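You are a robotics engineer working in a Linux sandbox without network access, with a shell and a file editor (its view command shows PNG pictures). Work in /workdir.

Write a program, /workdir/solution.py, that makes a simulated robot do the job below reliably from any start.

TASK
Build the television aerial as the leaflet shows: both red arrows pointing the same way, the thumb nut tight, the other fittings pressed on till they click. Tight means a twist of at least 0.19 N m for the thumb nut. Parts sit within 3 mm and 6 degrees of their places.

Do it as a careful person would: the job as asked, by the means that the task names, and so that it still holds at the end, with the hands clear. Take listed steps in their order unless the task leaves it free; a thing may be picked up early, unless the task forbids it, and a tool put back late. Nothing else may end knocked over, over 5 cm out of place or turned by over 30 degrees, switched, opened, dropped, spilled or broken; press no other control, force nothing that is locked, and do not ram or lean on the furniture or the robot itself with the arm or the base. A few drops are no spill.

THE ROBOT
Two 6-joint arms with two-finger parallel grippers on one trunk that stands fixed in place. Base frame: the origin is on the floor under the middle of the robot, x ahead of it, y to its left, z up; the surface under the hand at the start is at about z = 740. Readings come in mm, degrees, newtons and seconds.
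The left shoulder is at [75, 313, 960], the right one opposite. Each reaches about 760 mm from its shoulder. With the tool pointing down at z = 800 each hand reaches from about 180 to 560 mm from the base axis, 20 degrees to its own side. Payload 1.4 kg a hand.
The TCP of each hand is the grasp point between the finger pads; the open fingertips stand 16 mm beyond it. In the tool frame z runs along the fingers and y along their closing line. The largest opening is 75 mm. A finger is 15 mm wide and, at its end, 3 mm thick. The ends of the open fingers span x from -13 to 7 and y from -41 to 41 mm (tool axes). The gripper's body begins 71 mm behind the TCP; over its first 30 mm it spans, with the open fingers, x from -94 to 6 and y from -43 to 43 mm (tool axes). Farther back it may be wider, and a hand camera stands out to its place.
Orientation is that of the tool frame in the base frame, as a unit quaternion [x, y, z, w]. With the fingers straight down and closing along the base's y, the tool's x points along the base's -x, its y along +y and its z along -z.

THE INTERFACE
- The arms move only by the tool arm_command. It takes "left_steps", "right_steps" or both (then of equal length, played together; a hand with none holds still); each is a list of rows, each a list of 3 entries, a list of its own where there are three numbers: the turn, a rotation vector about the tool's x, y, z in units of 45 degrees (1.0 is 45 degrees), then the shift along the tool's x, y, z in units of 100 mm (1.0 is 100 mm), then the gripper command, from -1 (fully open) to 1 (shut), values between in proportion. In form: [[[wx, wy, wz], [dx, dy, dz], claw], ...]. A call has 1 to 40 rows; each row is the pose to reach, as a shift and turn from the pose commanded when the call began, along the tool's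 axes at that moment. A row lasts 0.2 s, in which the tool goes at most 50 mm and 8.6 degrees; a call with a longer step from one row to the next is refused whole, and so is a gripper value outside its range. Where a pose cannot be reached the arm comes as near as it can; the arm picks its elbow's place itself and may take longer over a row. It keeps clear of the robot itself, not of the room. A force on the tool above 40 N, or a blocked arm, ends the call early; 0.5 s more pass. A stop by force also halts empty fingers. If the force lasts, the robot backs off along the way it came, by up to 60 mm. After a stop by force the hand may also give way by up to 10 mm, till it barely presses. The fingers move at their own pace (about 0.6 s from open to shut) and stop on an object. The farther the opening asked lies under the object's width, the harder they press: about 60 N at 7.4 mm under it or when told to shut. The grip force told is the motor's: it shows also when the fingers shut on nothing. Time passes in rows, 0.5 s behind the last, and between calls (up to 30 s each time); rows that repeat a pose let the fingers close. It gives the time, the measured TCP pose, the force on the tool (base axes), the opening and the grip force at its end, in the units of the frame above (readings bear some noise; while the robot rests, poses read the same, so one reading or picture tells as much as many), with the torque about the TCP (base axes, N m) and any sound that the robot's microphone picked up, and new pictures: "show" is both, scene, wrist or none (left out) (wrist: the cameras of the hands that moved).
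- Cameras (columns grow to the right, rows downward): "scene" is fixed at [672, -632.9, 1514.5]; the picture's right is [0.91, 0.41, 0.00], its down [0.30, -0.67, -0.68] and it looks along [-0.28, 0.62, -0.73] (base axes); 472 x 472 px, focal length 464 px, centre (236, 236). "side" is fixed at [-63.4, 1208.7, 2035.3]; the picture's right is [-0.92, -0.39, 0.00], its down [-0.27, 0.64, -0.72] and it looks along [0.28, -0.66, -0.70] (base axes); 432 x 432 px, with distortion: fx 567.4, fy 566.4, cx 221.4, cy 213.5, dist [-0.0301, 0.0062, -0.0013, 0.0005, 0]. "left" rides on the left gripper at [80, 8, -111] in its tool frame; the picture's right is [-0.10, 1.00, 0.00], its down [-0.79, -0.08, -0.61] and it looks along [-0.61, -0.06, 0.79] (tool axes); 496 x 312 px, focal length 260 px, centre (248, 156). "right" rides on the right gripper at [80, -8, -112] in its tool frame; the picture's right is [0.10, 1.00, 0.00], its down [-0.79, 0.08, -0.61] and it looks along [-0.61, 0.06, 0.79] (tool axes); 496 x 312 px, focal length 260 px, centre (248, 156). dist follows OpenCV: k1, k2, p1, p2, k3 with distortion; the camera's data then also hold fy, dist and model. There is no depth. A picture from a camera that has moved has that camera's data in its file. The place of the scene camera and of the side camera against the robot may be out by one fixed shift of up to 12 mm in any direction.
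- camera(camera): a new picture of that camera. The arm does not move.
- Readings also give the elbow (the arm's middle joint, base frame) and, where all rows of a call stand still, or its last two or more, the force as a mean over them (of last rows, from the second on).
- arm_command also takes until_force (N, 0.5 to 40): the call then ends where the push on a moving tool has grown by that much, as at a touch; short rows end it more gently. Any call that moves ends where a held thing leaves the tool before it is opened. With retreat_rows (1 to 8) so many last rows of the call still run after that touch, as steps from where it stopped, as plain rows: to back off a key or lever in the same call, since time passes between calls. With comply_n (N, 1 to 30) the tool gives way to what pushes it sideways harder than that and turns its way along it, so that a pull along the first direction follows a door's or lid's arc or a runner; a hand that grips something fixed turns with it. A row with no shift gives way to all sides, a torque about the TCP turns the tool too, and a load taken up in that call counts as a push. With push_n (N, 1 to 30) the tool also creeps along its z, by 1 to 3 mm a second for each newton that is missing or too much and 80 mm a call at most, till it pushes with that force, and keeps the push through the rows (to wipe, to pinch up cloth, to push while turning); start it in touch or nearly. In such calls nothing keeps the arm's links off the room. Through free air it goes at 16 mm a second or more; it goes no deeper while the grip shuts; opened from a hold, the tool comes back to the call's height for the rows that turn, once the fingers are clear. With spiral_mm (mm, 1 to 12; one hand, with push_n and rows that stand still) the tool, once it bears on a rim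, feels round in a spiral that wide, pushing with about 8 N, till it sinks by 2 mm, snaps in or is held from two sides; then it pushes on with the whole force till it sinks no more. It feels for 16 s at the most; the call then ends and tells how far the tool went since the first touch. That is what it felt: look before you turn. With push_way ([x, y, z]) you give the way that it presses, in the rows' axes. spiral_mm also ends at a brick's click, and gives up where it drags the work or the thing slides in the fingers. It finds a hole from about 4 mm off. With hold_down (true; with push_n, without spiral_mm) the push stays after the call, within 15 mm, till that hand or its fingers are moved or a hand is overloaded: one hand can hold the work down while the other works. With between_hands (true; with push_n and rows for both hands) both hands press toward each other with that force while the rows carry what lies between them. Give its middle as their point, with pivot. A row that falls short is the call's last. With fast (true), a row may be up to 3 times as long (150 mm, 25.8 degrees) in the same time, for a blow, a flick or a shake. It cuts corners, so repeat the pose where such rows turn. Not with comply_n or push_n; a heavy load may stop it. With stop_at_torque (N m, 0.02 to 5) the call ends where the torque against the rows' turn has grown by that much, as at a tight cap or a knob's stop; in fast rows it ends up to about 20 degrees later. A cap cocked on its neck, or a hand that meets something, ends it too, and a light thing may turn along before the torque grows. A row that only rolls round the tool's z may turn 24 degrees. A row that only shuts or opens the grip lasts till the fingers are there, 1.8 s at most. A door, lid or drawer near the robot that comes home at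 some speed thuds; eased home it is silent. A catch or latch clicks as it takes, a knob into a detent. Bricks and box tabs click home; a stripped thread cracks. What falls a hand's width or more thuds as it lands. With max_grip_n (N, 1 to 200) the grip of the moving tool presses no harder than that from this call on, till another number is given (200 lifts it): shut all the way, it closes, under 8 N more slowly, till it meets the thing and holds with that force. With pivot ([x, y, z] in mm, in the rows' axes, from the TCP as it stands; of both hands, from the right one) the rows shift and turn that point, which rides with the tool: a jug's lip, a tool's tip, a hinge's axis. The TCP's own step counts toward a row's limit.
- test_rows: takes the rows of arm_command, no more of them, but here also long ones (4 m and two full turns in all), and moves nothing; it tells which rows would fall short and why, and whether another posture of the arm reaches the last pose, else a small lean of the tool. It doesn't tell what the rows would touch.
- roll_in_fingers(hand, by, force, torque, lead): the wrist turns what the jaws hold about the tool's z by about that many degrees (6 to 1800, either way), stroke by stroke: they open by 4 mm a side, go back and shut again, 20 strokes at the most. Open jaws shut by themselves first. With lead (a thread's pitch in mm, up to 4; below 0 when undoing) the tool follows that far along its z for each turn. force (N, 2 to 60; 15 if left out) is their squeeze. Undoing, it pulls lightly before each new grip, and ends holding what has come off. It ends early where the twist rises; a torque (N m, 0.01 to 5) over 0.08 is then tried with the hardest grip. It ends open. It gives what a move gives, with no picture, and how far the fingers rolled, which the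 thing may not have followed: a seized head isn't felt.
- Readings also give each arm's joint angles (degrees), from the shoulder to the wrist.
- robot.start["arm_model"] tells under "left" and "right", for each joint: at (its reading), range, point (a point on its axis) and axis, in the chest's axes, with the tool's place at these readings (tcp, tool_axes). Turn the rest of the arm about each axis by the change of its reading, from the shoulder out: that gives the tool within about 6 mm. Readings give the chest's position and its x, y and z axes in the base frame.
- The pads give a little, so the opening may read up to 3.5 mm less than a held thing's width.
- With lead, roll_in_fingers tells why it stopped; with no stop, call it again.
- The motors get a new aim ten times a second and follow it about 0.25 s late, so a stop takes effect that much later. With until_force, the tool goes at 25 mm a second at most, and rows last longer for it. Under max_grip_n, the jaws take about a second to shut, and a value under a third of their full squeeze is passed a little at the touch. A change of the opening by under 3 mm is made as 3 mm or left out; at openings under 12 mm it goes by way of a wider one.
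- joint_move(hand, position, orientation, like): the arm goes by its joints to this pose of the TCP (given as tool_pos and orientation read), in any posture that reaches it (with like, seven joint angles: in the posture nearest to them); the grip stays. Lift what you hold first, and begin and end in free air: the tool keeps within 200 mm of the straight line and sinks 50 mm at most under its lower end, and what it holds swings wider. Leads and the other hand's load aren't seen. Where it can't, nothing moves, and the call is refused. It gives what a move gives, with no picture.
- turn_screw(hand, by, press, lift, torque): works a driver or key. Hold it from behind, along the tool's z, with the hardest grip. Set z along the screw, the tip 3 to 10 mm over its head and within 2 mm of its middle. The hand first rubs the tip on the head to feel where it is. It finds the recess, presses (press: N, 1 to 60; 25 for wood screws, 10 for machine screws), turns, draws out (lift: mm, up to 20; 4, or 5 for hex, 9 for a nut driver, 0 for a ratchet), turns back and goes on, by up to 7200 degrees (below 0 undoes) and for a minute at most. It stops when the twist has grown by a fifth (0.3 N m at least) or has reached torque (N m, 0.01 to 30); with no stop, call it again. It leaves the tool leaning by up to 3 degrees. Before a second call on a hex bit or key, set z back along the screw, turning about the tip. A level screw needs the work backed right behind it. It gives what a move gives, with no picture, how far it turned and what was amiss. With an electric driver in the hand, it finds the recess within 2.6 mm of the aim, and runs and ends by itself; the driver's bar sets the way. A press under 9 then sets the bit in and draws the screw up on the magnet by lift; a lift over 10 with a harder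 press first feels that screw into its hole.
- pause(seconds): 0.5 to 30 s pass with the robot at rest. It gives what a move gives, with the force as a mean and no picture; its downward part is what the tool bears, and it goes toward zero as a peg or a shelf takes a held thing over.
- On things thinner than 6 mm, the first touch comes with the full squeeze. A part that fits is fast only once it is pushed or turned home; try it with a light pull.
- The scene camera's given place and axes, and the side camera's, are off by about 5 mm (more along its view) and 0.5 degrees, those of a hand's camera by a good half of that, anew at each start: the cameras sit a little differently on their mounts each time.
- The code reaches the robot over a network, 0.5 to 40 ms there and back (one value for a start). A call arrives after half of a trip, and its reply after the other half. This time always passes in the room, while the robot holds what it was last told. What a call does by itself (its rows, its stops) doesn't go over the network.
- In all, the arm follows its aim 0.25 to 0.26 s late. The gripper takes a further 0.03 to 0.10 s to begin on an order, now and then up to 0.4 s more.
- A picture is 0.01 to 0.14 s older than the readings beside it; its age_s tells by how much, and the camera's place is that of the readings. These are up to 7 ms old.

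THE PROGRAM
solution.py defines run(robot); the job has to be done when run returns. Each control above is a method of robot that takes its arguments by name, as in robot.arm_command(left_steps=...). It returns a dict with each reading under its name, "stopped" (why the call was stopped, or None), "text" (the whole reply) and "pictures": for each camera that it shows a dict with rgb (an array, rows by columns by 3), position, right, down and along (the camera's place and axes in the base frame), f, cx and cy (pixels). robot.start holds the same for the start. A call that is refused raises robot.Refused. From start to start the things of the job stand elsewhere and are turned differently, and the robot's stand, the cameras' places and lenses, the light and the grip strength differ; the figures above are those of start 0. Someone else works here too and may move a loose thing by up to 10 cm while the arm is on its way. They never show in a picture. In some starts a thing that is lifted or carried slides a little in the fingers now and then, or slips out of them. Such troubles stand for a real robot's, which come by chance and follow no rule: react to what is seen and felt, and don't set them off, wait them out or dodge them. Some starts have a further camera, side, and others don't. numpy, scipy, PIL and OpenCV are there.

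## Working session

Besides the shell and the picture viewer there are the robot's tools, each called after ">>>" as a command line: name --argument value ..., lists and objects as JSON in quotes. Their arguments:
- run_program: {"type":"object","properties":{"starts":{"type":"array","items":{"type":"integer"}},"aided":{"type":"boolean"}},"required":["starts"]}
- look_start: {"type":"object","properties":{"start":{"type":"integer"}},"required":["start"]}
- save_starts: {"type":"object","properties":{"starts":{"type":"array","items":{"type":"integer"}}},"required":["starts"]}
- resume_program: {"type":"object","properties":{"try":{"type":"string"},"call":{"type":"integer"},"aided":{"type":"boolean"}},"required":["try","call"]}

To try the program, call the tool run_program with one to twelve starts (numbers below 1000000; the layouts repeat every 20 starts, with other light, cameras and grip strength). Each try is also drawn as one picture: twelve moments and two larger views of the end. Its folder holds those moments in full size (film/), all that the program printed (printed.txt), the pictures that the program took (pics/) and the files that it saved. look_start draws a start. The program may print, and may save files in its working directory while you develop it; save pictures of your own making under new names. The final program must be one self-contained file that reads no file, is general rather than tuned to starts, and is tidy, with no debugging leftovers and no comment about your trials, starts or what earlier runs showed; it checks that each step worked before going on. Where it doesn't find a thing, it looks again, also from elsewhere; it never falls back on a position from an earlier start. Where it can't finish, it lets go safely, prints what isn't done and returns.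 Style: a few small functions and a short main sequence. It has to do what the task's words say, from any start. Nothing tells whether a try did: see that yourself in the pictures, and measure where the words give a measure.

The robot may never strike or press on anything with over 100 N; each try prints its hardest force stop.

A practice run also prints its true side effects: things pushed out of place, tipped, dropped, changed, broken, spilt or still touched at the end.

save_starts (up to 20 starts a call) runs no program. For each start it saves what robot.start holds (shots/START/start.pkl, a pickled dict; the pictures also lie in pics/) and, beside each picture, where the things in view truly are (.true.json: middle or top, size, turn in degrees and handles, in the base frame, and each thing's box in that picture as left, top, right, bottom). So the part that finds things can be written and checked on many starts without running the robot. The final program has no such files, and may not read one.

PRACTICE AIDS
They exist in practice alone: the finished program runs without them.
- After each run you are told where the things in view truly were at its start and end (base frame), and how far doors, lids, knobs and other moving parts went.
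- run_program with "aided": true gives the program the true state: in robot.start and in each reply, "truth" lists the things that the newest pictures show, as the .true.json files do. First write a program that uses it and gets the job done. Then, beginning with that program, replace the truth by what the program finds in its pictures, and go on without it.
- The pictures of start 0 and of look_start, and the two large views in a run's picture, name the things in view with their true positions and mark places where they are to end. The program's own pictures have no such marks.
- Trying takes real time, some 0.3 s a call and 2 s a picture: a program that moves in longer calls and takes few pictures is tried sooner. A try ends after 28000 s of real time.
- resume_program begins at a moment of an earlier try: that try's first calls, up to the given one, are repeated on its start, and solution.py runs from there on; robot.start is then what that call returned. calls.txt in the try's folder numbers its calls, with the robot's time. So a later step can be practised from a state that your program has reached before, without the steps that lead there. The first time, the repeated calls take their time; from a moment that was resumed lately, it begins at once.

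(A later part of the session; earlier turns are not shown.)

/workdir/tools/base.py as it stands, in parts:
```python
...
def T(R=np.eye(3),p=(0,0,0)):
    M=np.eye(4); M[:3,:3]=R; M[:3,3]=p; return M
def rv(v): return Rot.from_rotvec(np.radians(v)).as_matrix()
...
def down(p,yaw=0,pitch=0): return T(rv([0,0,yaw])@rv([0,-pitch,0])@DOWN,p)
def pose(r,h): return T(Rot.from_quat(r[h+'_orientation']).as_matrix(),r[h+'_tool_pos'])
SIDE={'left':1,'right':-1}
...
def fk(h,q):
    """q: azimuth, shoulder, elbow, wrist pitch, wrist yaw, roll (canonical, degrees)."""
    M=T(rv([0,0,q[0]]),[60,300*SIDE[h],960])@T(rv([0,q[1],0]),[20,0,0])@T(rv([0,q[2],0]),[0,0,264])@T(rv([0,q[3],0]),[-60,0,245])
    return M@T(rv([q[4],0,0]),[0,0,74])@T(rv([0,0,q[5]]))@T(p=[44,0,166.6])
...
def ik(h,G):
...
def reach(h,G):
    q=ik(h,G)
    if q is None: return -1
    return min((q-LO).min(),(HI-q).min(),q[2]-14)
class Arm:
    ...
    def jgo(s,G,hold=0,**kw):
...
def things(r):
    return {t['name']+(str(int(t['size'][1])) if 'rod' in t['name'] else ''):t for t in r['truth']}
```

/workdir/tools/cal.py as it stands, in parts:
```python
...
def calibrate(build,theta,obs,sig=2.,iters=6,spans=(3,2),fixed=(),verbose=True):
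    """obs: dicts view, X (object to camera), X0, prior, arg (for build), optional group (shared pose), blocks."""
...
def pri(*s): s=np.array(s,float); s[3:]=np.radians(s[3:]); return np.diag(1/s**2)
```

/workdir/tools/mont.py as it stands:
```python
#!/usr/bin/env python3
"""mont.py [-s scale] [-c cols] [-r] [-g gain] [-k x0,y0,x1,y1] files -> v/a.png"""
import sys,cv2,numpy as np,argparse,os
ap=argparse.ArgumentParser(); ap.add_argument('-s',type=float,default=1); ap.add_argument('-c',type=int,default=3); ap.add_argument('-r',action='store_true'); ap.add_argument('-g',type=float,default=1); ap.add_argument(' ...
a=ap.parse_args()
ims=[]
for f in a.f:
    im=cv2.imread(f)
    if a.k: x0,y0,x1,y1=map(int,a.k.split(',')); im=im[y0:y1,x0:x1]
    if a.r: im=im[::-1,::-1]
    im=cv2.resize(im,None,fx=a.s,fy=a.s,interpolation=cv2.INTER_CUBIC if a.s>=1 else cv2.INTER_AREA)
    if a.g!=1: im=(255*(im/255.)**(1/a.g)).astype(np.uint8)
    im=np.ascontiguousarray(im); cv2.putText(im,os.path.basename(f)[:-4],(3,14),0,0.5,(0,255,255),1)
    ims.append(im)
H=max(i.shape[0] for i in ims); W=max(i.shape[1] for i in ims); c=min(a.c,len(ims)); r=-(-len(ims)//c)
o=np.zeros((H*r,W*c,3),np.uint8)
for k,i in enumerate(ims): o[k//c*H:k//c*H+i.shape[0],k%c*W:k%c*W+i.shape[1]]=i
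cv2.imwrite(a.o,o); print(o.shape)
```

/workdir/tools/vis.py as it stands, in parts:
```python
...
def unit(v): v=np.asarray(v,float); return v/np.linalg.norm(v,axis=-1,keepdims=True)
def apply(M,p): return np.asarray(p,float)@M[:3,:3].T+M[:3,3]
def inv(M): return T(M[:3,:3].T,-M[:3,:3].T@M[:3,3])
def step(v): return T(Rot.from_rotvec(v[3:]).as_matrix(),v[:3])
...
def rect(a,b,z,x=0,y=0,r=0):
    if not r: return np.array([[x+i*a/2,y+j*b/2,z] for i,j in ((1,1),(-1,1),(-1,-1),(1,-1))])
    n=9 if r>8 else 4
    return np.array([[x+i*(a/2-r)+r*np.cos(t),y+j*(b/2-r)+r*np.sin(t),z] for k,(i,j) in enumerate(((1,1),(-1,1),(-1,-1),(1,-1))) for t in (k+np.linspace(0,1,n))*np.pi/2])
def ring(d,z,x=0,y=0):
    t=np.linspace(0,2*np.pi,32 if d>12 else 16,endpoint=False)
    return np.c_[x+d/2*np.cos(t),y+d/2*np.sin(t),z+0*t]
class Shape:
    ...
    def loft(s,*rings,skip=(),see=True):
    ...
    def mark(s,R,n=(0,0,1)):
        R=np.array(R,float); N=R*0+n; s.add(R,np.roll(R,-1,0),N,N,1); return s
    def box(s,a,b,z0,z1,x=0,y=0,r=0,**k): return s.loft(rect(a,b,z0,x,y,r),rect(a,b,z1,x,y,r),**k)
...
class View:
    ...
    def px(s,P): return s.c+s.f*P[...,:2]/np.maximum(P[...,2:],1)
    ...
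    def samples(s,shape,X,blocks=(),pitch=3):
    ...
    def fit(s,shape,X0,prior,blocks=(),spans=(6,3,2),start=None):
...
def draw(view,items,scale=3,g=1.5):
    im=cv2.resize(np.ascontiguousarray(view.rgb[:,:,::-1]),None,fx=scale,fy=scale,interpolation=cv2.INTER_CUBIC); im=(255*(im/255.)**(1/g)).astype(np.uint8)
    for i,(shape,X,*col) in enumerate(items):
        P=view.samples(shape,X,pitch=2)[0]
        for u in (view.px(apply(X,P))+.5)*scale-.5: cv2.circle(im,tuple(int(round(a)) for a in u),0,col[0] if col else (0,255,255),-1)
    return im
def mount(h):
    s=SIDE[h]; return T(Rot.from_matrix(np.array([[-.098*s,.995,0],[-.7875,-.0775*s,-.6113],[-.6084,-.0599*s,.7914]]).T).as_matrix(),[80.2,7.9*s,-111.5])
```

View /workdir/v/a.png

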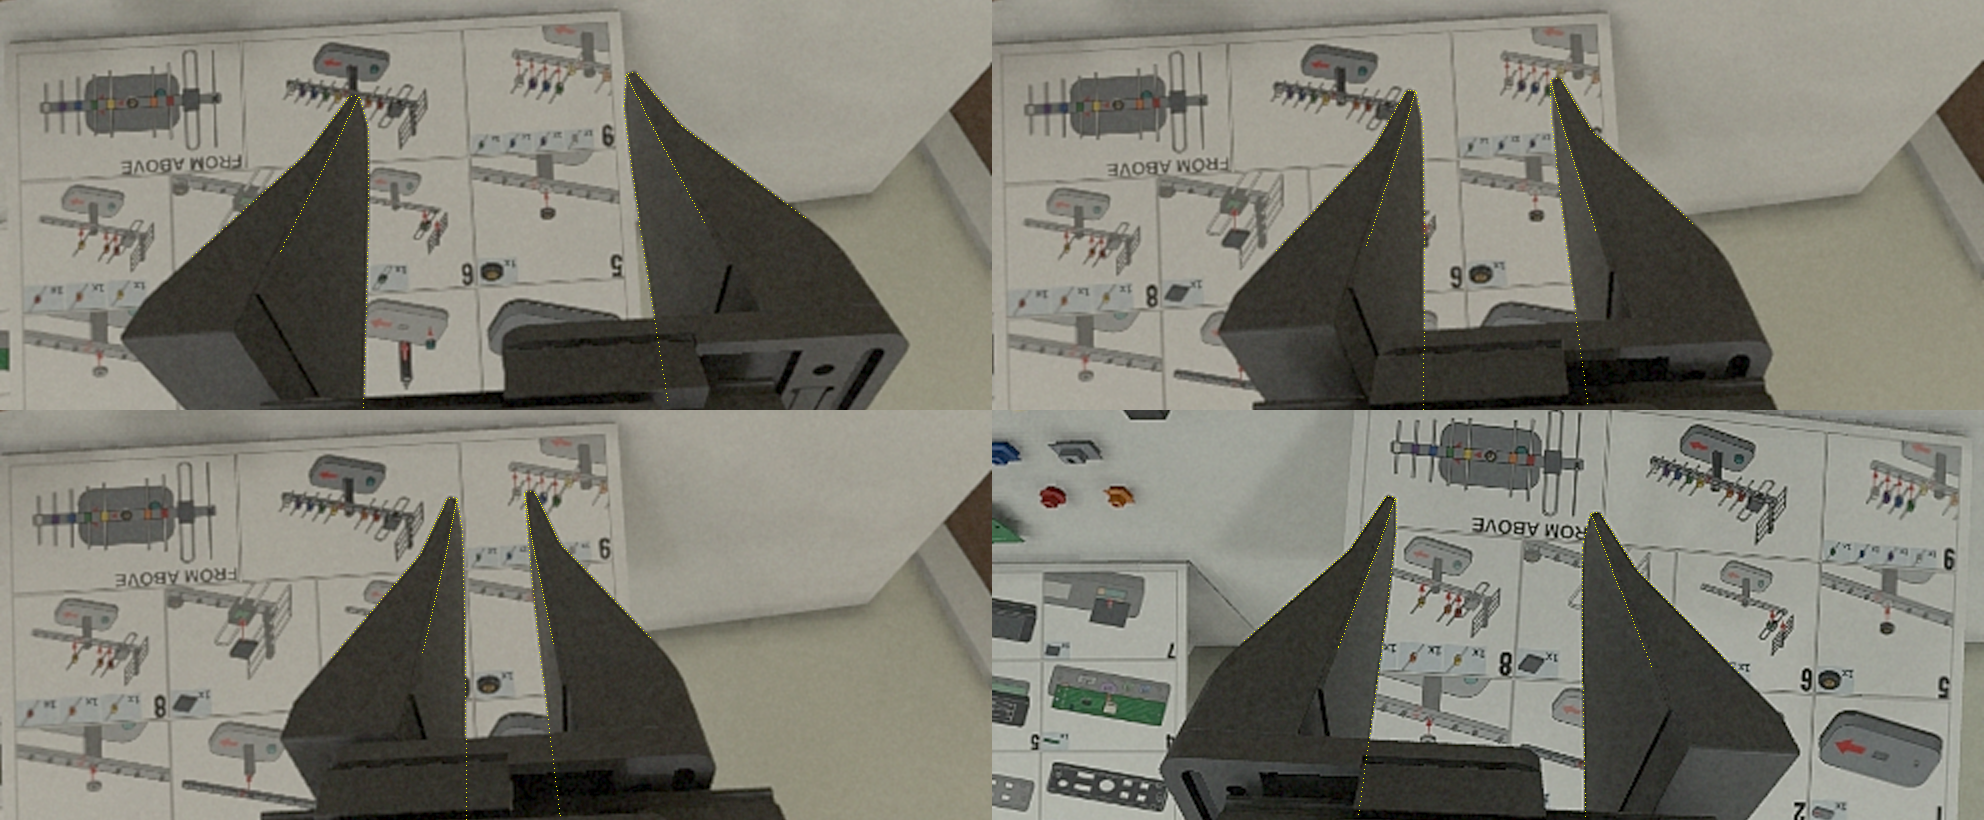

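```bash
cd /workdir/tools; cat >> vis.py <<'E'
def fingers(w):
    S=Shape()
    for s in (1,-1):
        R=[np.array([[6.8,s*(w/2+i),z],[6.8,s*(w/2+t),z],[x,s*(w/2+t),z],[x,s*(w/2+i),z]]) for x,i,t,z in ((-4.7,-.2,2.6,15.8),(-28.4,.8,7.2,-10.3),(-57.9,2.9,20.95,-43.25),(-65,3,25,-51),(-70,3,25,-72))]
        S.loft(*R[:2],skip=(1,)).loft(*R[1:3],skip=(0,1)).loft(*R[2:],see=False)
    return S
def palm(w): return Shape().box(110,max(2*w+52,100) if w<25 else w+52,-110,-59,x=-46,see=False)
def slopes(s):
    if not hasattr(s,'maps'):
        gx,gy=(cv2.Sobel(s.img,cv2.CV_32F,*d)/4 for d in ((1,0),(0,1))); norm=1.2+s.img.mean(-1)/80; M=[]
        mag=np.sqrt((gx*gx+gy*gy).mean(-1))/norm
        for a in np.arange(12)*np.pi/12:
            g=gx*np.float32(np.cos(a))+gy*np.float32(np.sin(a)); grey=g.mean(-1)
            G=np.sqrt(grey**2+2*((g-grey[...,None])**2).mean(-1))/norm
            M.append(cv2.GaussianBlur(G**2/(G**2+9)*np.minimum(G/(mag+.1),1)**6,(0,0),1.2))
        s.maps=np.array(M)
    return s.maps
View.slopes=slopes
def seek(s,items,radius,rolls=(0,)):
    P,N=[],[]
    for shape,X in items:
        p,n,_,_=s.samples(shape,X,pitch=4); P.append(s.px(apply(X,p))); N.append(n)
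    P,N=np.vstack(P),np.vstack(N)
    if len(P)<10: return None
    M=np.pad(s.slopes(),((0,0),(radius+40,)*2,(radius+40,)*2),constant_values=.1); best=(-1,); mid=P.mean(0)
    for roll in rolls:
        R=rv([0,0,roll])[:2,:2]; uv=np.rint((P-mid)@R.T+mid).astype(int)+40; n=N@R.T
        b=np.rint(np.arctan2(n[:,1],n[:,0])/np.pi*12).astype(int)%12
        acc=sum(M[k,v:v+2*radius+1,u:u+2*radius+1] for k,(u,v) in zip(b,uv))/len(P)
        v,u=np.unravel_index(acc.argmax(),acc.shape)
        if acc[v,u]>best[0]: best=(acc[v,u],roll,np.array([u,v])-radius)
    a,b=(unit(np.r_[m-s.c,s.f]) for m in (mid,mid+best[2]))
    return T(Rot.from_rotvec(np.cross(a,b)).as_matrix()@rv(a*best[1]))
View.seek=seek
E
cat > fb.py <<'E'
from cal import *
def foot(p,a=None):
    S=Shape().box(p['L'],p['W'],p['h0'],p['H'],r=p['r']).box(p['L0'],p['W0'],0,p['h0'],r=p['r0'],skip=())
    H=p['H']; S.mark(rect(p['sa'],p['sb'],H,p['sx']))
    S.mark([[p['a0'],p['aw'],H],[p['a1'],p['aw'],H],[p['a1'],p['ah'],H],[p['a2'],0,H],[p['a1'],-p['ah'],H],[p['a1'],-p['aw'],H],[p['a0'],-p['aw'],H]])
    S.loft(ring(p['kd'],H,p['kx'],p['ky']),ring(p['kd'],p['kh']-1,p['kx'],p['ky']),ring(p['kd']-1.6,p['kh'],p['kx'],p['ky']))
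    return S
def boom(p,a=None):
    H=p['H']; S=Shape().box(p['L'],p['W'],0,H,x=p['x'],r=p['r']).mark(rect(p['ha'],p['hb'],H))
    S.mark([[p['a0'],p['aw'],H],[p['a1'],0,H],[p['a0'],-p['aw'],H]])
    for k in range(9):
        x=p[f's{k}']; S.loft(rect(p['sa'],p['sb'],H,x),rect(p['sa'],p['sb'],p['sh']-1,x),rect(p['sa']-1.6,p['sb']-1.6,p['sh'],x))
    return S
PF=dict(L=200,W=120,H=28,h0=5,r=25,L0=204,W0=124,r0=27,sa=25.6,sb=16.6,sx=0,a0=30,a1=59,a2=82,aw=9,ah=23,kd=6,kx=-62,ky=-15,kh=39)
PB=dict(L=390,W=22,H=12,x=10,r=3,ha=14,hb=10.6,a0=19,a1=33,aw=6.5,sa=6,sb=10,sh=19,s0=-171,s1=-121,s2=-76,s3=-42,s4=46,s5=81,s6=116,s7=151,s8=186)
def truthT(t,dx=0): return T(rv([0,0,t['yaw']]),[*t['centre'][:2],t['foot_top_z'][0]])@T(p=[dx,0,0])
def load(run,tags=('cal',)):
    L=pickle.load(open(run+'/log.pkl','rb')); th={}; M={}; out=[]
    for r in L: th.update(things(r))
    for h in SIDE:
        X=inv(mount(h)); pr=pri(3,3,3,.3,.3,.3); Hs=[]
        F=[r for r in L if r['hand']==h and r[h+'_width']>70][:3]
        for r in F[:1]: X=View(r['pictures'][h]).fit(fingers(r[h+'_width']),X,pr,spans=(12,8,5,3,2))[0]
        M[h]=X
    for r in L:
        if r.get('tag','cal') in tags:
            h=r['hand']; v=View(r['pictures'][h]); w=r[h+'_width']; v.blocks=[(fingers(w),M[h],1.2),(palm(w),M[h],1)]; v.r=r; v.h=h; v.M=M[h]
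            v.guess=v.read@inv(mount(h))@inv(M[h]); out.append(v)
    return out,th
if __name__=='__main__':
    np.set_printoptions(precision=2,suppress=True,linewidth=160)
    of,ob=[],[]
    for s in (4,2,12):
        V,th=load(f'../runs/006_start{s}')
        F,B=truthT(th['aerial foot']),truthT(th['aerial boom'],-10)
        SF,SB=foot(PF),boom(PB)
        for v in V:
            C=inv(v.guess); v.s=s
            for S,O,ol in ((SF,F,of),(SB,B,ob)):
                R=v.seek([(S,C@O)],32,np.arange(-6,7,2))
                if R is None: continue
                X,H,q,n=v.fit(S,R@C@O,pri(10,10,10,4,4,4),spans=(8,5,4,3))
                if n>80 and q>.3: ol.append(dict(view=v,X=X,X0=X,prior=pri(20,20,20,9,9,9),O=O))
    print(len(of),len(ob))
    calibrate(foot,PF,of,iters=12,spans=(4,2),fixed=('L0',)); calibrate(boom,PB,ob,iters=12,spans=(4,2),fixed=('L',))
    pickle.dump((PF,PB,[[(o['view'].s,o['view'].h,o['view'].r,o['view'].guess,o['X'],o['O'],o['q']) for o in ol] for ol in (of,ob)]),open('../v/fb.pkl','wb'))
    ims=[draw(o['view'],[(foot(PF),o['X'])],2)[:400] for o in (of[3],of[30])]+[draw(o['view'],[(boom(PB),o['X'])],2)[:400] for o in (ob[3],ob[10])]
    cv2.imwrite('../v/a.png',np.vstack([np.hstack(ims[:2]),np.hstack(ims[2:])]))
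E
time python3 fb.py
```

```text
132 72
rms,weight [0.27 0.83] L=201.45±0.07 W=121.57±0.05 H=29.75±0.06 h0=10.49±0.05 r=30.64±0.05 W0=121.96±0.06 r0=29.61±0.08 sa=25.49±0.04 sb=16.37±0.04 sx=0.19±0.03 a0=31.78±0.04 a1=61.96±0.04 a2=87.19±0.06 aw=9.48±0.02 ah=24.05±0.05 kd=5.52±0.04 kx=-62.42±0.04 ky=-15.22±0.03 kh=40.55±0.08
rms,weight [0.33 0.79] W=22.07±0.05 H=10.54±0.06 x=6.94±0.30 r=3.76±0.37 ha=14.20±0.13 hb=10.54±0.09 a0=18.74±0.10 a1=33.90±0.23 aw=6.66±0.10 sa=5.75±0.03 sb=9.76±0.04 sh=16.87±0.08 s0=-176.46±0.31 s1=-126.82±0.20 s2=-81.26±0.13 s3=-45.78±0.10 s4=45.54±0.09 s5=80.41±0.12 s6=115.39±0.16 s7=150.27±0.21 s8=184.95±0.27
real	0m50.861s
user	0m46.253s
sys	0m2.037s
```

View /workdir/v/a.png

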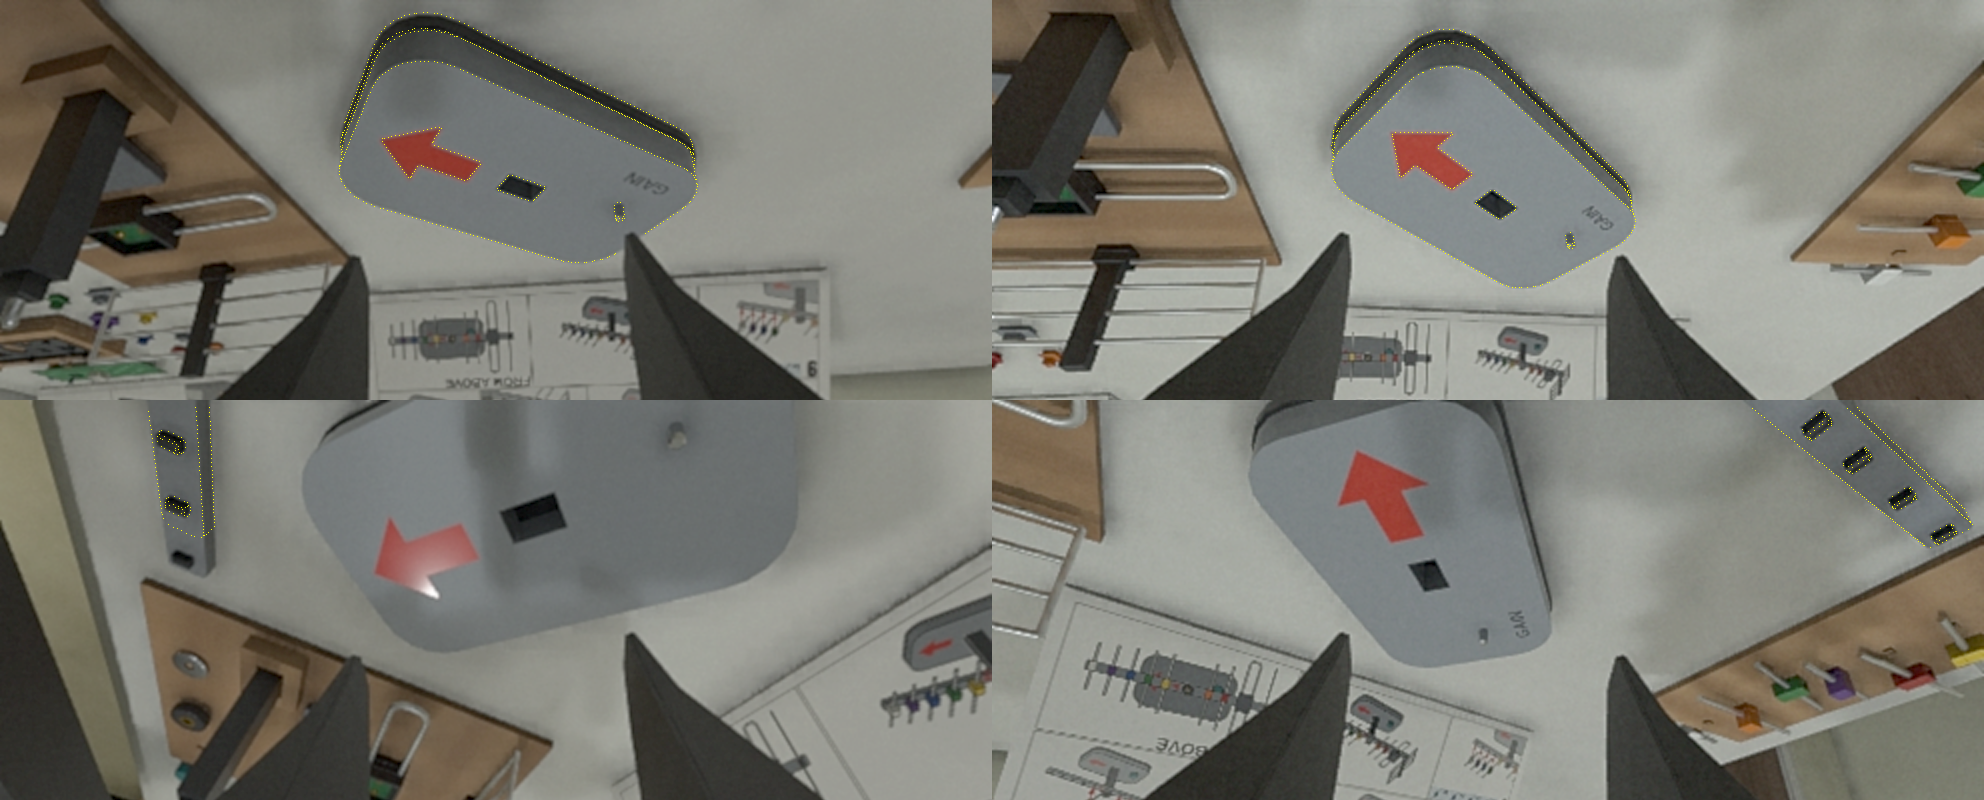

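```bash
cd /workdir/tools; cat > kin.py <<'E'
from fb import *
from scipy.optimize import least_squares
np.set_printoptions(precision=2,suppress=True,linewidth=180)
PF,PB,(of,ob)=pickle.load(open('../v/fb.pkl','rb'))
def frames(h,q):
    Ms=[T(rv([0,0,q[0]]),[60,300*SIDE[h],960])]
    for A in (T(rv([0,q[1],0]),[20,0,0]),T(rv([0,q[2],0]),[0,0,264]),T(rv([0,q[3],0]),[-60,0,245]),T(rv([q[4],0,0]),[0,0,74]),T(rv([0,0,q[5]]))): Ms.append(Ms[-1]@A)
    return Ms
def torq(h,q):
    F=frames(h,q); ax=[2,1,1,1,0,2]; com=[(1,1.2,[0,0,132]),(2,1.0,[-50,0,125]),(3,.45,[0,0,50]),(4,.4,[0,0,30]),(5,.75,[5,0,70])]
    return np.array([sum(np.cross(apply(F[k],c)-F[j][:3,3],[0,0,-9.81*m])@F[j][:3,ax[j]] for k,m,c in com if k>=j)/1000 for j in range(6)])
for s in (4,2,12):
  for h in SIDE:
    D=[o for o in of if o[0]==s and o[1]==h and o[6][1]>.7]
    rd=[View(o[2]['pictures'][h]).read@inv(mount(h)) for o in D]; Q=[ik(h,R) for R in rd]; tq=[torq(h,q) for q in Q]
    E=np.array([gap(inv(o[3])@o[5]@inv(o[4])) for o in D]); E[:,3:]*=57.3
    Et=np.array([gap(inv(R)@o[5]@inv(o[4])@inv(o[3])@R) for o,R in zip(D,rd)]); Et[:,3:]*=57.3
    print(s,h,len(D),'tool err mean',Et.mean(0),'std',Et.std(0))
    for mode in (0,1,2):
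        def res(x,full=False):
            out=[]
            for o,q,t,R in zip(D,Q,tq,rd):
                dq=x[:6]+(mode>0)*x[19:25]*t+(mode>1)*x[25:31]*np.tanh(t/.05)
                C=fk(h,q+dq)@inv(R)@o[3]@step(np.r_[x[6:9],np.radians(x[9:12])])
                X=o[4].copy(); X[:3,3]*=1+x[18]/100
                g=gap(inv(o[5]@step(np.r_[x[12:15],np.radians(x[15:18])]))@C@X); g[3:]*=57.3; out.append(g)
            if full: return np.array(out)
            return np.r_[(np.array(out)/[.5,.5,.5,.2,.2,.2]).ravel(),x/np.r_[[5]*6,[1.5]*3,[.3]*3,.5,.5,1,.02,.02,.3,2,[1]*6,[1]*6]]
        x=least_squares(res,np.zeros(31),loss='soft_l1').x
        print('  ',mode,'rms',res(x,True).std(0),'dq',x[:6],'mnt',x[6:12],'scale',x[18].round(2),x[19:25] if mode else '',x[25:31] if mode>1 else '')
E
time python3 kin.py
```

```text
4 left 22 tool err mean [ 3.08  8.27 -1.8   0.56  2.19 -1.42] std [8.56 6.56 3.85 2.55 2.03 0.88]
   0 rms [1.07 0.7  0.9  0.45 0.31 0.19] dq [ 2.93 -0.7   1.07  2.78  2.85 -0.55] mnt [-0.2   0.96 -2.83 -0.11  0.    0.02] scale -0.22  
   1 rms [1.18 0.74 0.82 0.4  0.3  0.19] dq [ 2.82  1.56 -2.16  3.38  2.82 -0.5 ] mnt [-0.41 -0.11 -2.42 -0.1   0.01  0.05] scale 0.56 [-0.   -0.12  0.24  0.31 -0.36  0.12] 
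   2 rms [1.17 0.75 0.83 0.41 0.3  0.19] dq [ 2.81  1.51 -2.08  3.39  2.82 -0.51] mnt [-0.39 -0.16 -2.36 -0.1   0.02  0.05] scale 0.55 [-0.   -0.12  0.24  0.3  -0.61  0.02] [-0.    0.06 -0.08  0.02  0.05  0.52]
4 right 22 tool err mean [-1.88  3.48 -5.85  0.53 -2.21 -3.65] std [7.55 6.37 2.03 1.99 0.9  0.55]
   0 rms [0.91 0.88 1.36 0.61 0.37 0.24] dq [ 0.99 -0.49  0.94 -3.07  0.01 -4.31] mnt [ 1.05  0.63 -2.4  -0.47 -0.1  -0.22] scale -1.11  
   1 rms [0.84 0.88 1.16 0.62 0.37 0.24] dq [ 0.95 -3.    3.09 -3.13 -0.12 -4.49] mnt [ 1.25 -0.39 -1.1  -0.43 -0.12 -0.28] scale -0.81 [-0.    0.13 -0.19  0.53  1.23  0.26] 
   2 rms [0.85 0.84 1.18 0.61 0.38 0.22] dq [ 0.99 -2.84  3.18 -3.04 -0.07 -4.46] mnt [ 1.22 -0.86 -1.17 -0.48 -0.13 -0.28] scale -0.74 [-0.    0.13 -0.24  0.58  0.61  0.04] [ 0.   -0.1   0.11  0.01  0.1   1.51]
2 left 22 tool err mean [ 1.28  1.16 -4.24 -0.48 -0.53  4.84] std [2.81 2.11 1.36 0.61 0.62 0.22]
   0 rms [0.71 0.84 1.11 0.49 0.25 0.16] dq [-0.45 -0.32  0.18 -0.11 -0.48  4.99] mnt [-0.74  0.45 -1.04 -0.3   0.05  0.14] scale -1.22  
   1 rms [0.71 0.81 1.02 0.49 0.24 0.16] dq [-0.48 -0.47 -3.83 -0.05 -0.54  5.03] mnt [-0.65 -0.2  -0.28 -0.32  0.04  0.12] scale -1.28 [-0.    0.02  0.74 -0.57  0.31  0.06] 
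   2 rms [0.73 0.79 1.02 0.48 0.24 0.16] dq [-0.5  -0.49 -3.72  0.23 -0.55  5.03] mnt [-0.56 -0.32 -0.05 -0.32  0.04  0.11] scale -1.36 [ 0.    0.02  0.75 -0.55  0.25  0.01] [ 0.   -0.02 -0.12 -0.31  0.01  0.27]
2 right 22 tool err mean [ 2.65  2.64 -4.04  0.98 -0.75  6.39] std [2.4  3.8  1.45 1.01 1.13 0.19]
   0 rms [1.05 0.7  0.77 0.35 0.18 0.15] dq [-0.11 -0.91  1.37 -1.15  1.58  6.13] mnt [-0.09  0.24 -0.45 -0.11  0.1   0.1 ] scale -0.38  
   1 rms [1.07 0.54 0.71 0.32 0.19 0.14] dq [-0.14 -2.25  1.61 -0.98  1.45  5.92] mnt [ 0.13 -0.78  0.33 -0.12  0.07  0.06] scale -0.17 [ 0.    0.07 -0.04  0.6   0.37  0.02] 
   2 rms [1.01 0.49 0.72 0.32 0.2  0.14] dq [-0.15 -2.2   1.36 -0.9   1.44  5.85] mnt [ 0.11 -0.74  0.08 -0.15  0.08  0.07] scale -0.1 [ 0.    0.08 -0.01  0.62  2.23  0.  ] [-0.   -0.08  0.05 -0.03 -0.25  0.07]
12 left 22 tool err mean [-0.82 -5.75 -7.93 -0.76 -2.26 -2.03] std [4.29 3.44 2.1  2.28 1.8  0.83]
   0 rms [0.83 0.31 0.61 0.32 0.22 0.16] dq [-0.98 -0.35  0.14 -3.22 -1.29 -1.8 ] mnt [-0.54  0.63 -2.13 -0.12  0.07  0.11] scale -0.68  
   1 rms [0.83 0.36 0.58 0.33 0.22 0.16] dq [-1.   -1.3   0.6  -3.29 -1.28 -1.76] mnt [-0.53  0.57 -2.11 -0.13  0.06  0.09] scale -0.67 [-0.    0.05  0.01  0.04  0.23  0.06] 
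   2 rms [0.73 0.37 0.61 0.3  0.22 0.16] dq [-1.01 -1.45  0.87 -3.02 -1.3  -1.69] mnt [-0.27  0.26 -1.68 -0.12  0.05  0.06] scale -0.82 [-0.    0.06 -0.03  0.17 -0.23  0.01] [ 0.   -0.06  0.03 -0.28  0.12  0.21]
12 right 22 tool err mean [ 2.18  2.12 -4.46  0.32 -0.3   1.79] std [1.13 1.75 1.03 0.56 0.54 0.25]
   0 rms [0.74 0.89 0.57 0.37 0.19 0.21] dq [ 0.02  0.21  0.11 -0.38  0.35  1.11] mnt [ 0.43  0.28 -0.49 -0.31  0.1   0.03] scale -1.64  
   1 rms [0.62 0.86 0.54 0.37 0.2  0.21] dq [ 0.02 -1.24 -0.96 -0.38  0.38  1.25] mnt [ 0.5   0.06 -0.64 -0.3   0.05 -0.01] scale -1.32 [-0.    0.08  0.31 -0.13  0.22  0.26] 
   2 rms [0.62 0.87 0.55 0.35 0.21 0.18] dq [ 0.02 -1.19 -0.97 -0.34  0.4   1.11] mnt [ 0.42 -0.11 -0.58 -0.33  0.06  0.01] scale -1.35 [-0.    0.08  0.32 -0.15  0.4   0.04] [ 0.   -0.05 -0.04 -0.03 -0.02  1.04]
real	1m45.087s
user	1m40.012s
sys	0m0.365s
```

```bash
cd /workdir; python3 - <<'E'
import pickle,numpy as np
d=pickle.load(open('/workdir/shots/0/start.pkl','rb'))['pictures']
def ray(c,u,v):
    r=c['along']+c['right']*(u/3-c['cx'])/c['f']+c['down']*(v/3-c['cy'])/c['f']; return r/np.linalg.norm(r)
def tri(*o):
    A=[np.eye(3)-np.outer(ray(d[c],u,v),ray(d[c],u,v)) for c,u,v in o]
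    return np.linalg.lstsq(np.vstack(A),np.hstack([a@d[c[0]]['position'] for a,c in zip(A,o)]),rcond=None)[0].round()
print('beam front top',tri(('scene',683,233),('side',785,975)),'bottom',tri(('scene',683,295),('side',785,1010)),'rear',tri(('scene',468,182),('side',1073,1073)))
print('table corner',tri(('scene',797,320),('side',655,1095)))
print('leaflet',tri(('scene',1072,888),('side',503,552)))
E
cat tools/base.py > solution.py; cat >> solution.py <<'E'
def run(robot):
    log=[]; th=things(robot.start)
    A={h:Arm(robot,h) for h in SIDE}
    def rec(a,tag):
        r=a.r; r['hand']=a.h; r['tag']=tag; r['cmd']=a.cmd.copy(); log.append(r)
        if r['stopped']: print(tag,r['stopped'])
    L,R=A['left'],A['right']
    L.jgo(down([300,380,960],0,10)); R.jgo(down([300,-380,960],0,10))
    f=np.array(th['aerial foot']['centre'])
    for a in (L,R):
        s=SIDE[a.h]
        for yaw,pitch,z in ((0,10,900),(-60*s,20,920),(-100*s,0,880),(30*s,0,900),(-40*s,45,870),(-30*s,-10,900)):
            G=down([0,0,0],yaw,pitch); d=G[:3,:3]@[-.3,0,.95]; G[:3,3]=f-d*(z+110-760)/-d[2]-G[:3,:3]@[80,0,-111]
            if reach(a.h,G)>2: a.jgo(G,hold=1,show='wrist'); rec(a,'cal')
        a.jgo(down([300,380*s,960],0,10))
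    k=np.array(th['gain knob']['centre'])
    for yaw in (0,60,-60,-110):
        for pitch in (0,35):
            G=down(k+[0,0,60],yaw,pitch)@T(p=[-25,0,0])
            if reach('right',G)>2: R.jgo(G,hold=1,show='wrist'); rec(R,'knob')
    R.jgo(down([300,-380,960],0,10))
    R.jgo(down([340,-60,985],75,45),hold=1)
    for yaw,c in ((0,-1),(0,1),(90,-1),(90,1),(-90,1)):
        L.claw=c; L.jgo(down([380,150,880],yaw,0),hold=3); r=robot.camera(camera='right'); R.r=r; rec(R,'hand')
    pickle.dump(log,open('log.pkl','wb'))
E
```

```text
beam front top [160. 435. 878.] bottom [161. 429. 818.] rear [-73. 437. 879.]
table corner [243. 516. 764.]
leaflet [668. -49. 768.]
```

>>> run_program --starts '[6]' --aided true

```text
start 6: the program ran to its end; ended at 66 s after 30 calls; force stops 0; side effects: none; picture: runs/007_start6/film.png
truly, at the start (base frame, mm): aerial foot middle [452.0, 180.0, 759.0], turned 176.0 degrees; aerial boom middle [264.0, 116.0, 749.0], turned -86.0 degrees; thick washer middle [286.0, -168.0, 750.0], turned 89.0 degrees; aerial mast middle [346.0, -139.0, 815.0], turned -91.0 degrees; gain knob middle [340.0, -351.0, 752.0], turned 90.0 degrees; thumb nut middle [284.0, -228.0, 755.0], turned 89.0 degrees; reflector grid middle [520.0, -223.0, 797.0], turned -1.0 degrees; loop dipole middle [440.0, -221.0, 760.0], turned -1.0 degrees; dipole lid middle [376.0, -234.0, 754.0], turned -124.0 degrees; director rod middle [335.0, 429.0, 760.0], turned 1.0 degrees; director rod middle [461.0, 432.0, 760.0], turned 1.0 degrees; director rod middle [293.0, 428.0, 760.0], turned 1.0 degrees; director rod middle [419.0, 431.0, 760.0], turned 1.0 degrees; director rod middle [251.0, 427.0, 760.0], turned 1.0 degrees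; director rod middle [377.0, 430.0, 760.0], turned 1.0 degrees; director rod middle [535.0, 502.0, 751.0], turned -27.0 degrees
truly, at the end (base frame, mm): aerial foot middle [452.0, 180.0, 759.0], turned 176.0 degrees; aerial boom middle [264.0, 116.0, 749.0], turned -86.0 degrees; thick washer middle [286.0, -168.0, 750.0], turned 89.0 degrees; aerial mast middle [346.0, -139.0, 815.0], turned -91.0 degrees; gain knob middle [340.0, -351.0, 752.0], turned 90.0 degrees; thumb nut middle [284.0, -228.0, 755.0], turned 89.0 degrees; reflector grid middle [520.0, -223.0, 797.0], turned -1.0 degrees; loop dipole middle [440.0, -221.0, 760.0], turned -1.0 degrees; dipole lid middle [376.0, -234.0, 754.0], turned -124.0 degrees; director rod middle [335.0, 429.0, 760.0], turned 1.0 degrees; director rod middle [461.0, 432.0, 760.0], turned 1.0 degrees; director rod middle [293.0, 428.0, 760.0], turned 1.0 degrees; director rod middle [419.0, 431.0, 760.0], turned 1.0 degrees; director rod middle [251.0, 427.0, 760.0], turned 1.0 degrees; director rod middle [377.0, 430.0, 760.0], turned 1.0 degrees; director rod middle [535.0, 502.0, 751.0], turned -27.0 degrees
```

```bash
cd /workdir; F=($(ls runs/007_start6/pics/*right.png | tail -n 12)); tools/mont.py -r -s 1 -c 4 -g 1.6 ${F[@]}
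```

```text
(936, 1984, 3)
```

View /workdir/v/a.png

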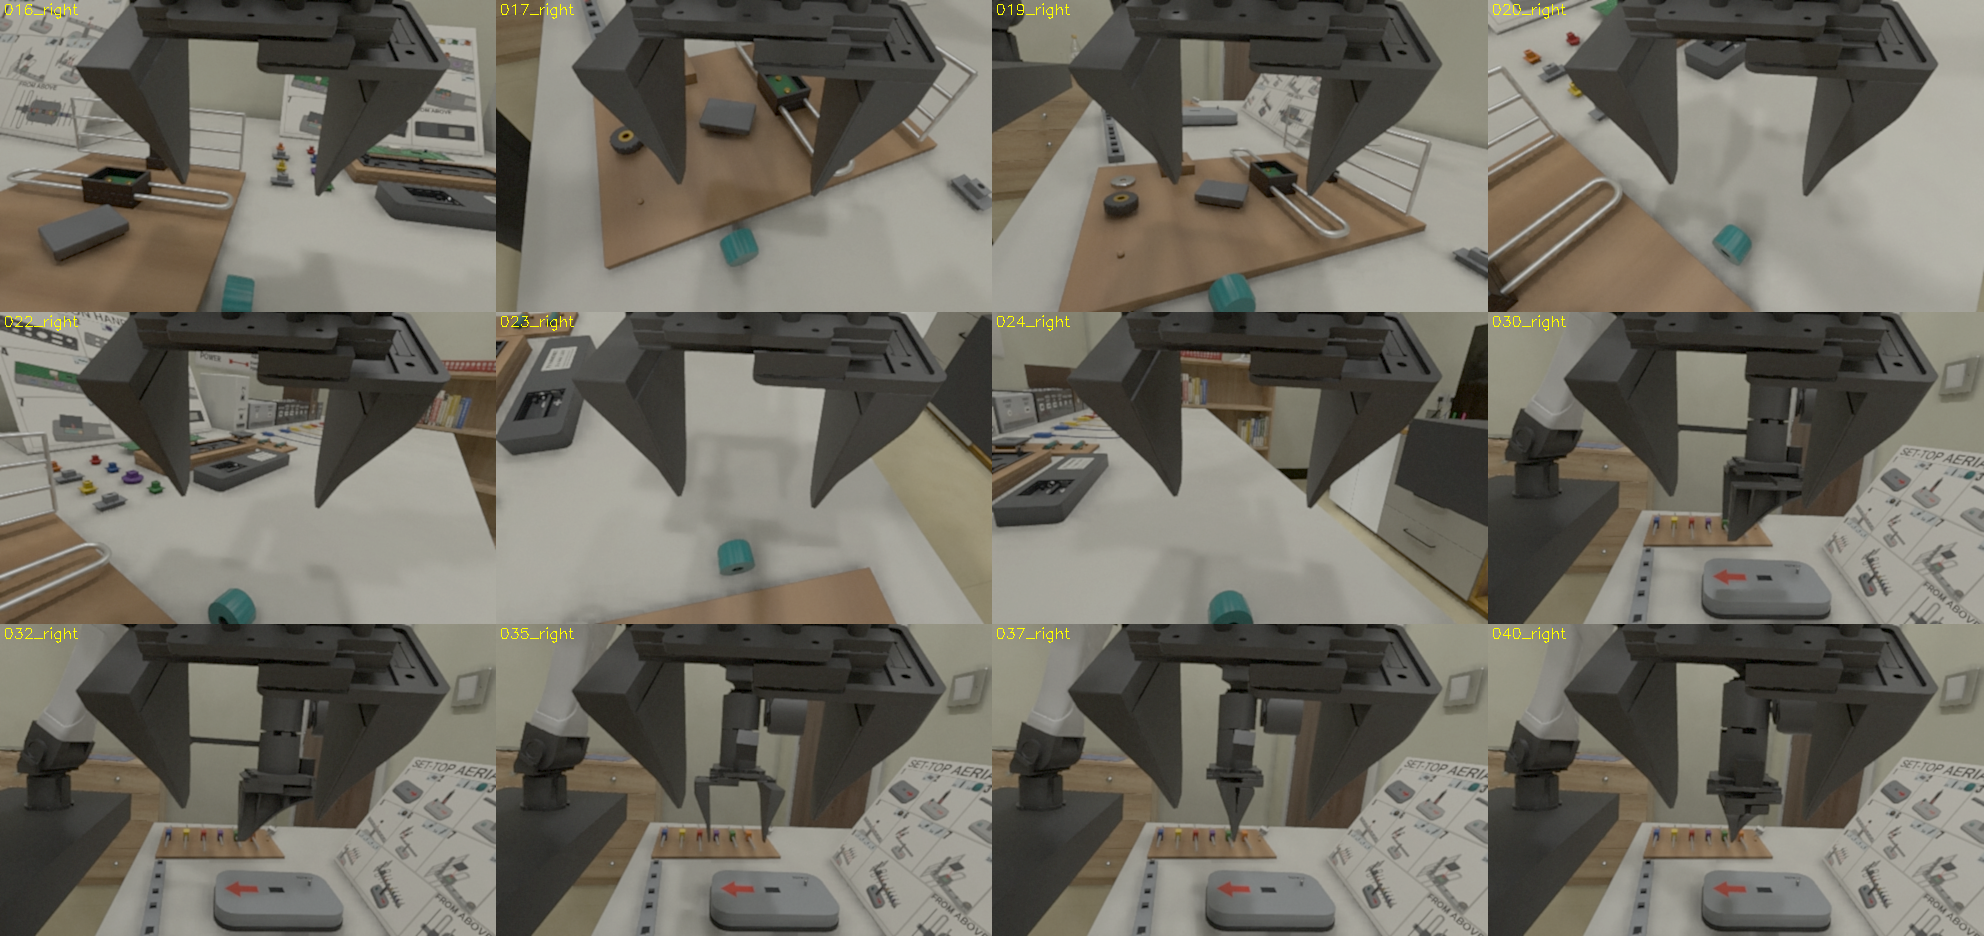

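```bash
cd /workdir/tools; cat > ekf.py <<'E'
from fb import *
def skew(p): return np.array([[0,-p[2],p[1]],[p[2],0,-p[0]],[-p[1],p[0],0]])
def adj(M):
    A=np.zeros((6,6)); A[:3,:3]=A[3:,3:]=M[:3,:3]; A[:3,3:]=skew(M[:3,3])@M[:3,:3]; return A
def spread(*s): s=np.array(s,float); s[3:]=np.radians(s[3:]); return np.diag(s*s)
def frames(h,q):
    Ms=[T(rv([0,0,q[0]]),[60,300*SIDE[h],960])]
    for A in (T(rv([0,q[1],0]),[20,0,0]),T(rv([0,q[2],0]),[0,0,264]),T(rv([0,q[3],0]),[-60,0,245]),T(rv([q[4],0,0]),[0,0,74]),T(rv([0,0,q[5]]))): Ms.append(Ms[-1]@A)
    return Ms
AX=(5,4,4,4,3,5)
def bundle(V,objs,scale=False,extra=None):
    """Joint offsets, mount and object poses from relative poses; V: views with .meas=[(name,X,H)]"""
    dq={h:np.zeros(6) for h in SIDE}; M={v.h:v.M for v in V}; M0=dict(M); O={k:o[0].copy() for k,o in objs.items()}; names=list(O)
    for it in range(5):
        n=24+6*len(names); A=np.zeros((n,n)); b=np.zeros(n)
        for i,h in enumerate(SIDE):
            A[12*i:12*i+6,12*i:12*i+6]+=np.eye(6)/25; b[12*i:12*i+6]-=dq[h]/25
            pr=pri(.4,.15,.4,.2,.2,.2); A[12*i+6:12*i+12,12*i+6:12*i+12]+=pr
            if h in M: b[12*i+6:12*i+12]-=pr@gap(inv(M0[h])@M[h])
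        for j,k in enumerate(names):
            s=slice(24+6*j,30+6*j); A[s,s]+=objs[k][1]; b[s]-=objs[k][1]@gap(inv(objs[k][0])@O[k])
        R=[]
        for v in V:
            h=v.h; i=list(SIDE).index(h); q=ik(h,v.read@inv(mount(h)))+dq[h]; F=frames(h,q); tool=F[-1]@T(p=[44,0,166.6]); v.cam=tool@inv(M[h]); v.q=q; v.tool=tool
            for k,X,H in v.meas:
                j=names.index(k); X0=inv(v.cam)@O[k]; J=np.zeros((6,n)); J[:,24+6*j:30+6*j]=np.eye(6); J[:,12*i+6:12*i+12]=adj(inv(O[k])@tool)
                for m in range(6): J[:,12*i+m]=-adj(inv(O[k])@F[m])[:,AX[m]]*np.pi/180
                Ad=adj(inv(X0)); S=Ad@spread(.3,.3,.3,.1,.1,.1)@Ad.T+spread(.2,.2,.2,.1,.1,.1)
                W=np.linalg.solve(H@S+np.eye(6),H); r=gap(inv(X0)@X); c=r@W@r; W=W/(1+(it>1)*c/20)
                A+=J.T@W@J; b+=J.T@W@r; R.append((k,h,r*[1,1,1,57.3,57.3,57.3],c,v))
        d=np.linalg.solve(A,b)
        for i,h in enumerate(SIDE):
            dq[h]+=d[12*i:12*i+6]
            if h in M: M[h]=M[h]@step(d[12*i+6:12*i+12])
        for j,k in enumerate(names): O[k]=O[k]@step(d[24+6*j:30+6*j])
    for v in V: v.M=M[v.h]
    return dq,O,R
PF.update(L=200,W=120.6,H=29.5,h0=10.4,r=30.4,L0=202.5,W0=121.2,r0=29.5,sa=25.3,sb=16.25,sx=0.1,a0=31.5,a1=61.5,a2=86.5,aw=9.4,ah=23.9,kd=5.5,kx=-62,ky=-15.1,kh=40.2)
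def calibrated(run,tags=('cal',)):
    V,th=load(run,tags); F=truthT(th['aerial foot']); SF=foot(PF)
    for v in V:
        v.meas=[]
        if v.r.get('tag','cal')!='cal': continue
        C=inv(v.guess); R=v.seek([(SF,C@F)],36,np.arange(-8,9,2))
        if R is None: continue
        X,H,q,n=v.fit(SF,R@C@F,pri(10,10,10,4,4,4),spans=(8,5,4,3,2))
        if n>80 and q>.5: v.meas.append(('foot',X,H))
    dq,O,R=bundle(V,{'foot':(F,pri(1,1,.1,.02,.02,1))})
    return V,th,dq,O,R
E
python3 - <<'E'
from ekf import *
np.set_printoptions(precision=2,suppress=True,linewidth=180)
V,th,dq,O,R=calibrated('../runs/007_start6',('cal','hand','knob'))
print(dq,O,np.array([r[2] for r in R]).std(0))
H=[v for v in V if v.r['tag']=='hand']
ims=[]
for v in (H[0],H[2],H[3],H[4]):
    tool=fk('left',ik('left',pose(v.r,'left'))+dq['left'])
    # rectify on the tool's plane that faces the camera
    ax=0 if v is H[0] else 1; s=2
    a,z=np.meshgrid(np.arange(-130,130,1/s),np.arange(-280,30,1/s)); P=np.zeros(a.shape+(3,)); P[...,ax]=a; P[...,2]=z
    if ax: P[...,0]=-44
    im=v.at(v.px(apply(inv(v.cam)@tool,P)),np.ascontiguousarray(v.rgb[:,:,::-1])); im=(255*(im/255.)**(1/2.)).astype(np.uint8)
    for x in range(-120,130,20):
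        for y in range(-280,30,20): cv2.circle(im,((x+130)*s,(y+280)*s),2 if x%100==0 and y%100==0 else 1,(0,255,255) if x or y else (0,0,255),-1)
    ims.append(im)
cv2.imwrite('../v/a.png',np.hstack(ims))
v=H[0]
def onz(v,u,z):
    d=v.cam[:3,:3]@np.r_[(np.array([495,311])-u-v.c)/v.f,1]; return v.cam[:3,3]+d*(z-v.cam[2,3])/d[2]
for z in (845,852,860): print(z,onz(v,np.array([131,172]),z),onz(v,np.array([20,280]),z),onz(v,np.array([57,187]),z))
E
```

```text
Traceback (most recent call last):
  File "<stdin>", line 3, in <module>
  File "/workdir/tools/ekf.py", line 40, in calibrated
    V,th=load(run,tags); F=truthT(th['aerial foot']); SF=foot(PF)
         ~~~~^^^^^^^^^^
  File "/workdir/tools/fb.py", line 22, in load
    F=[r for r in L if r['hand']==h and r[h+'_width']>70][:3]
                                        ~^^^^^^^^^^^^
KeyError: 'right_width'
```

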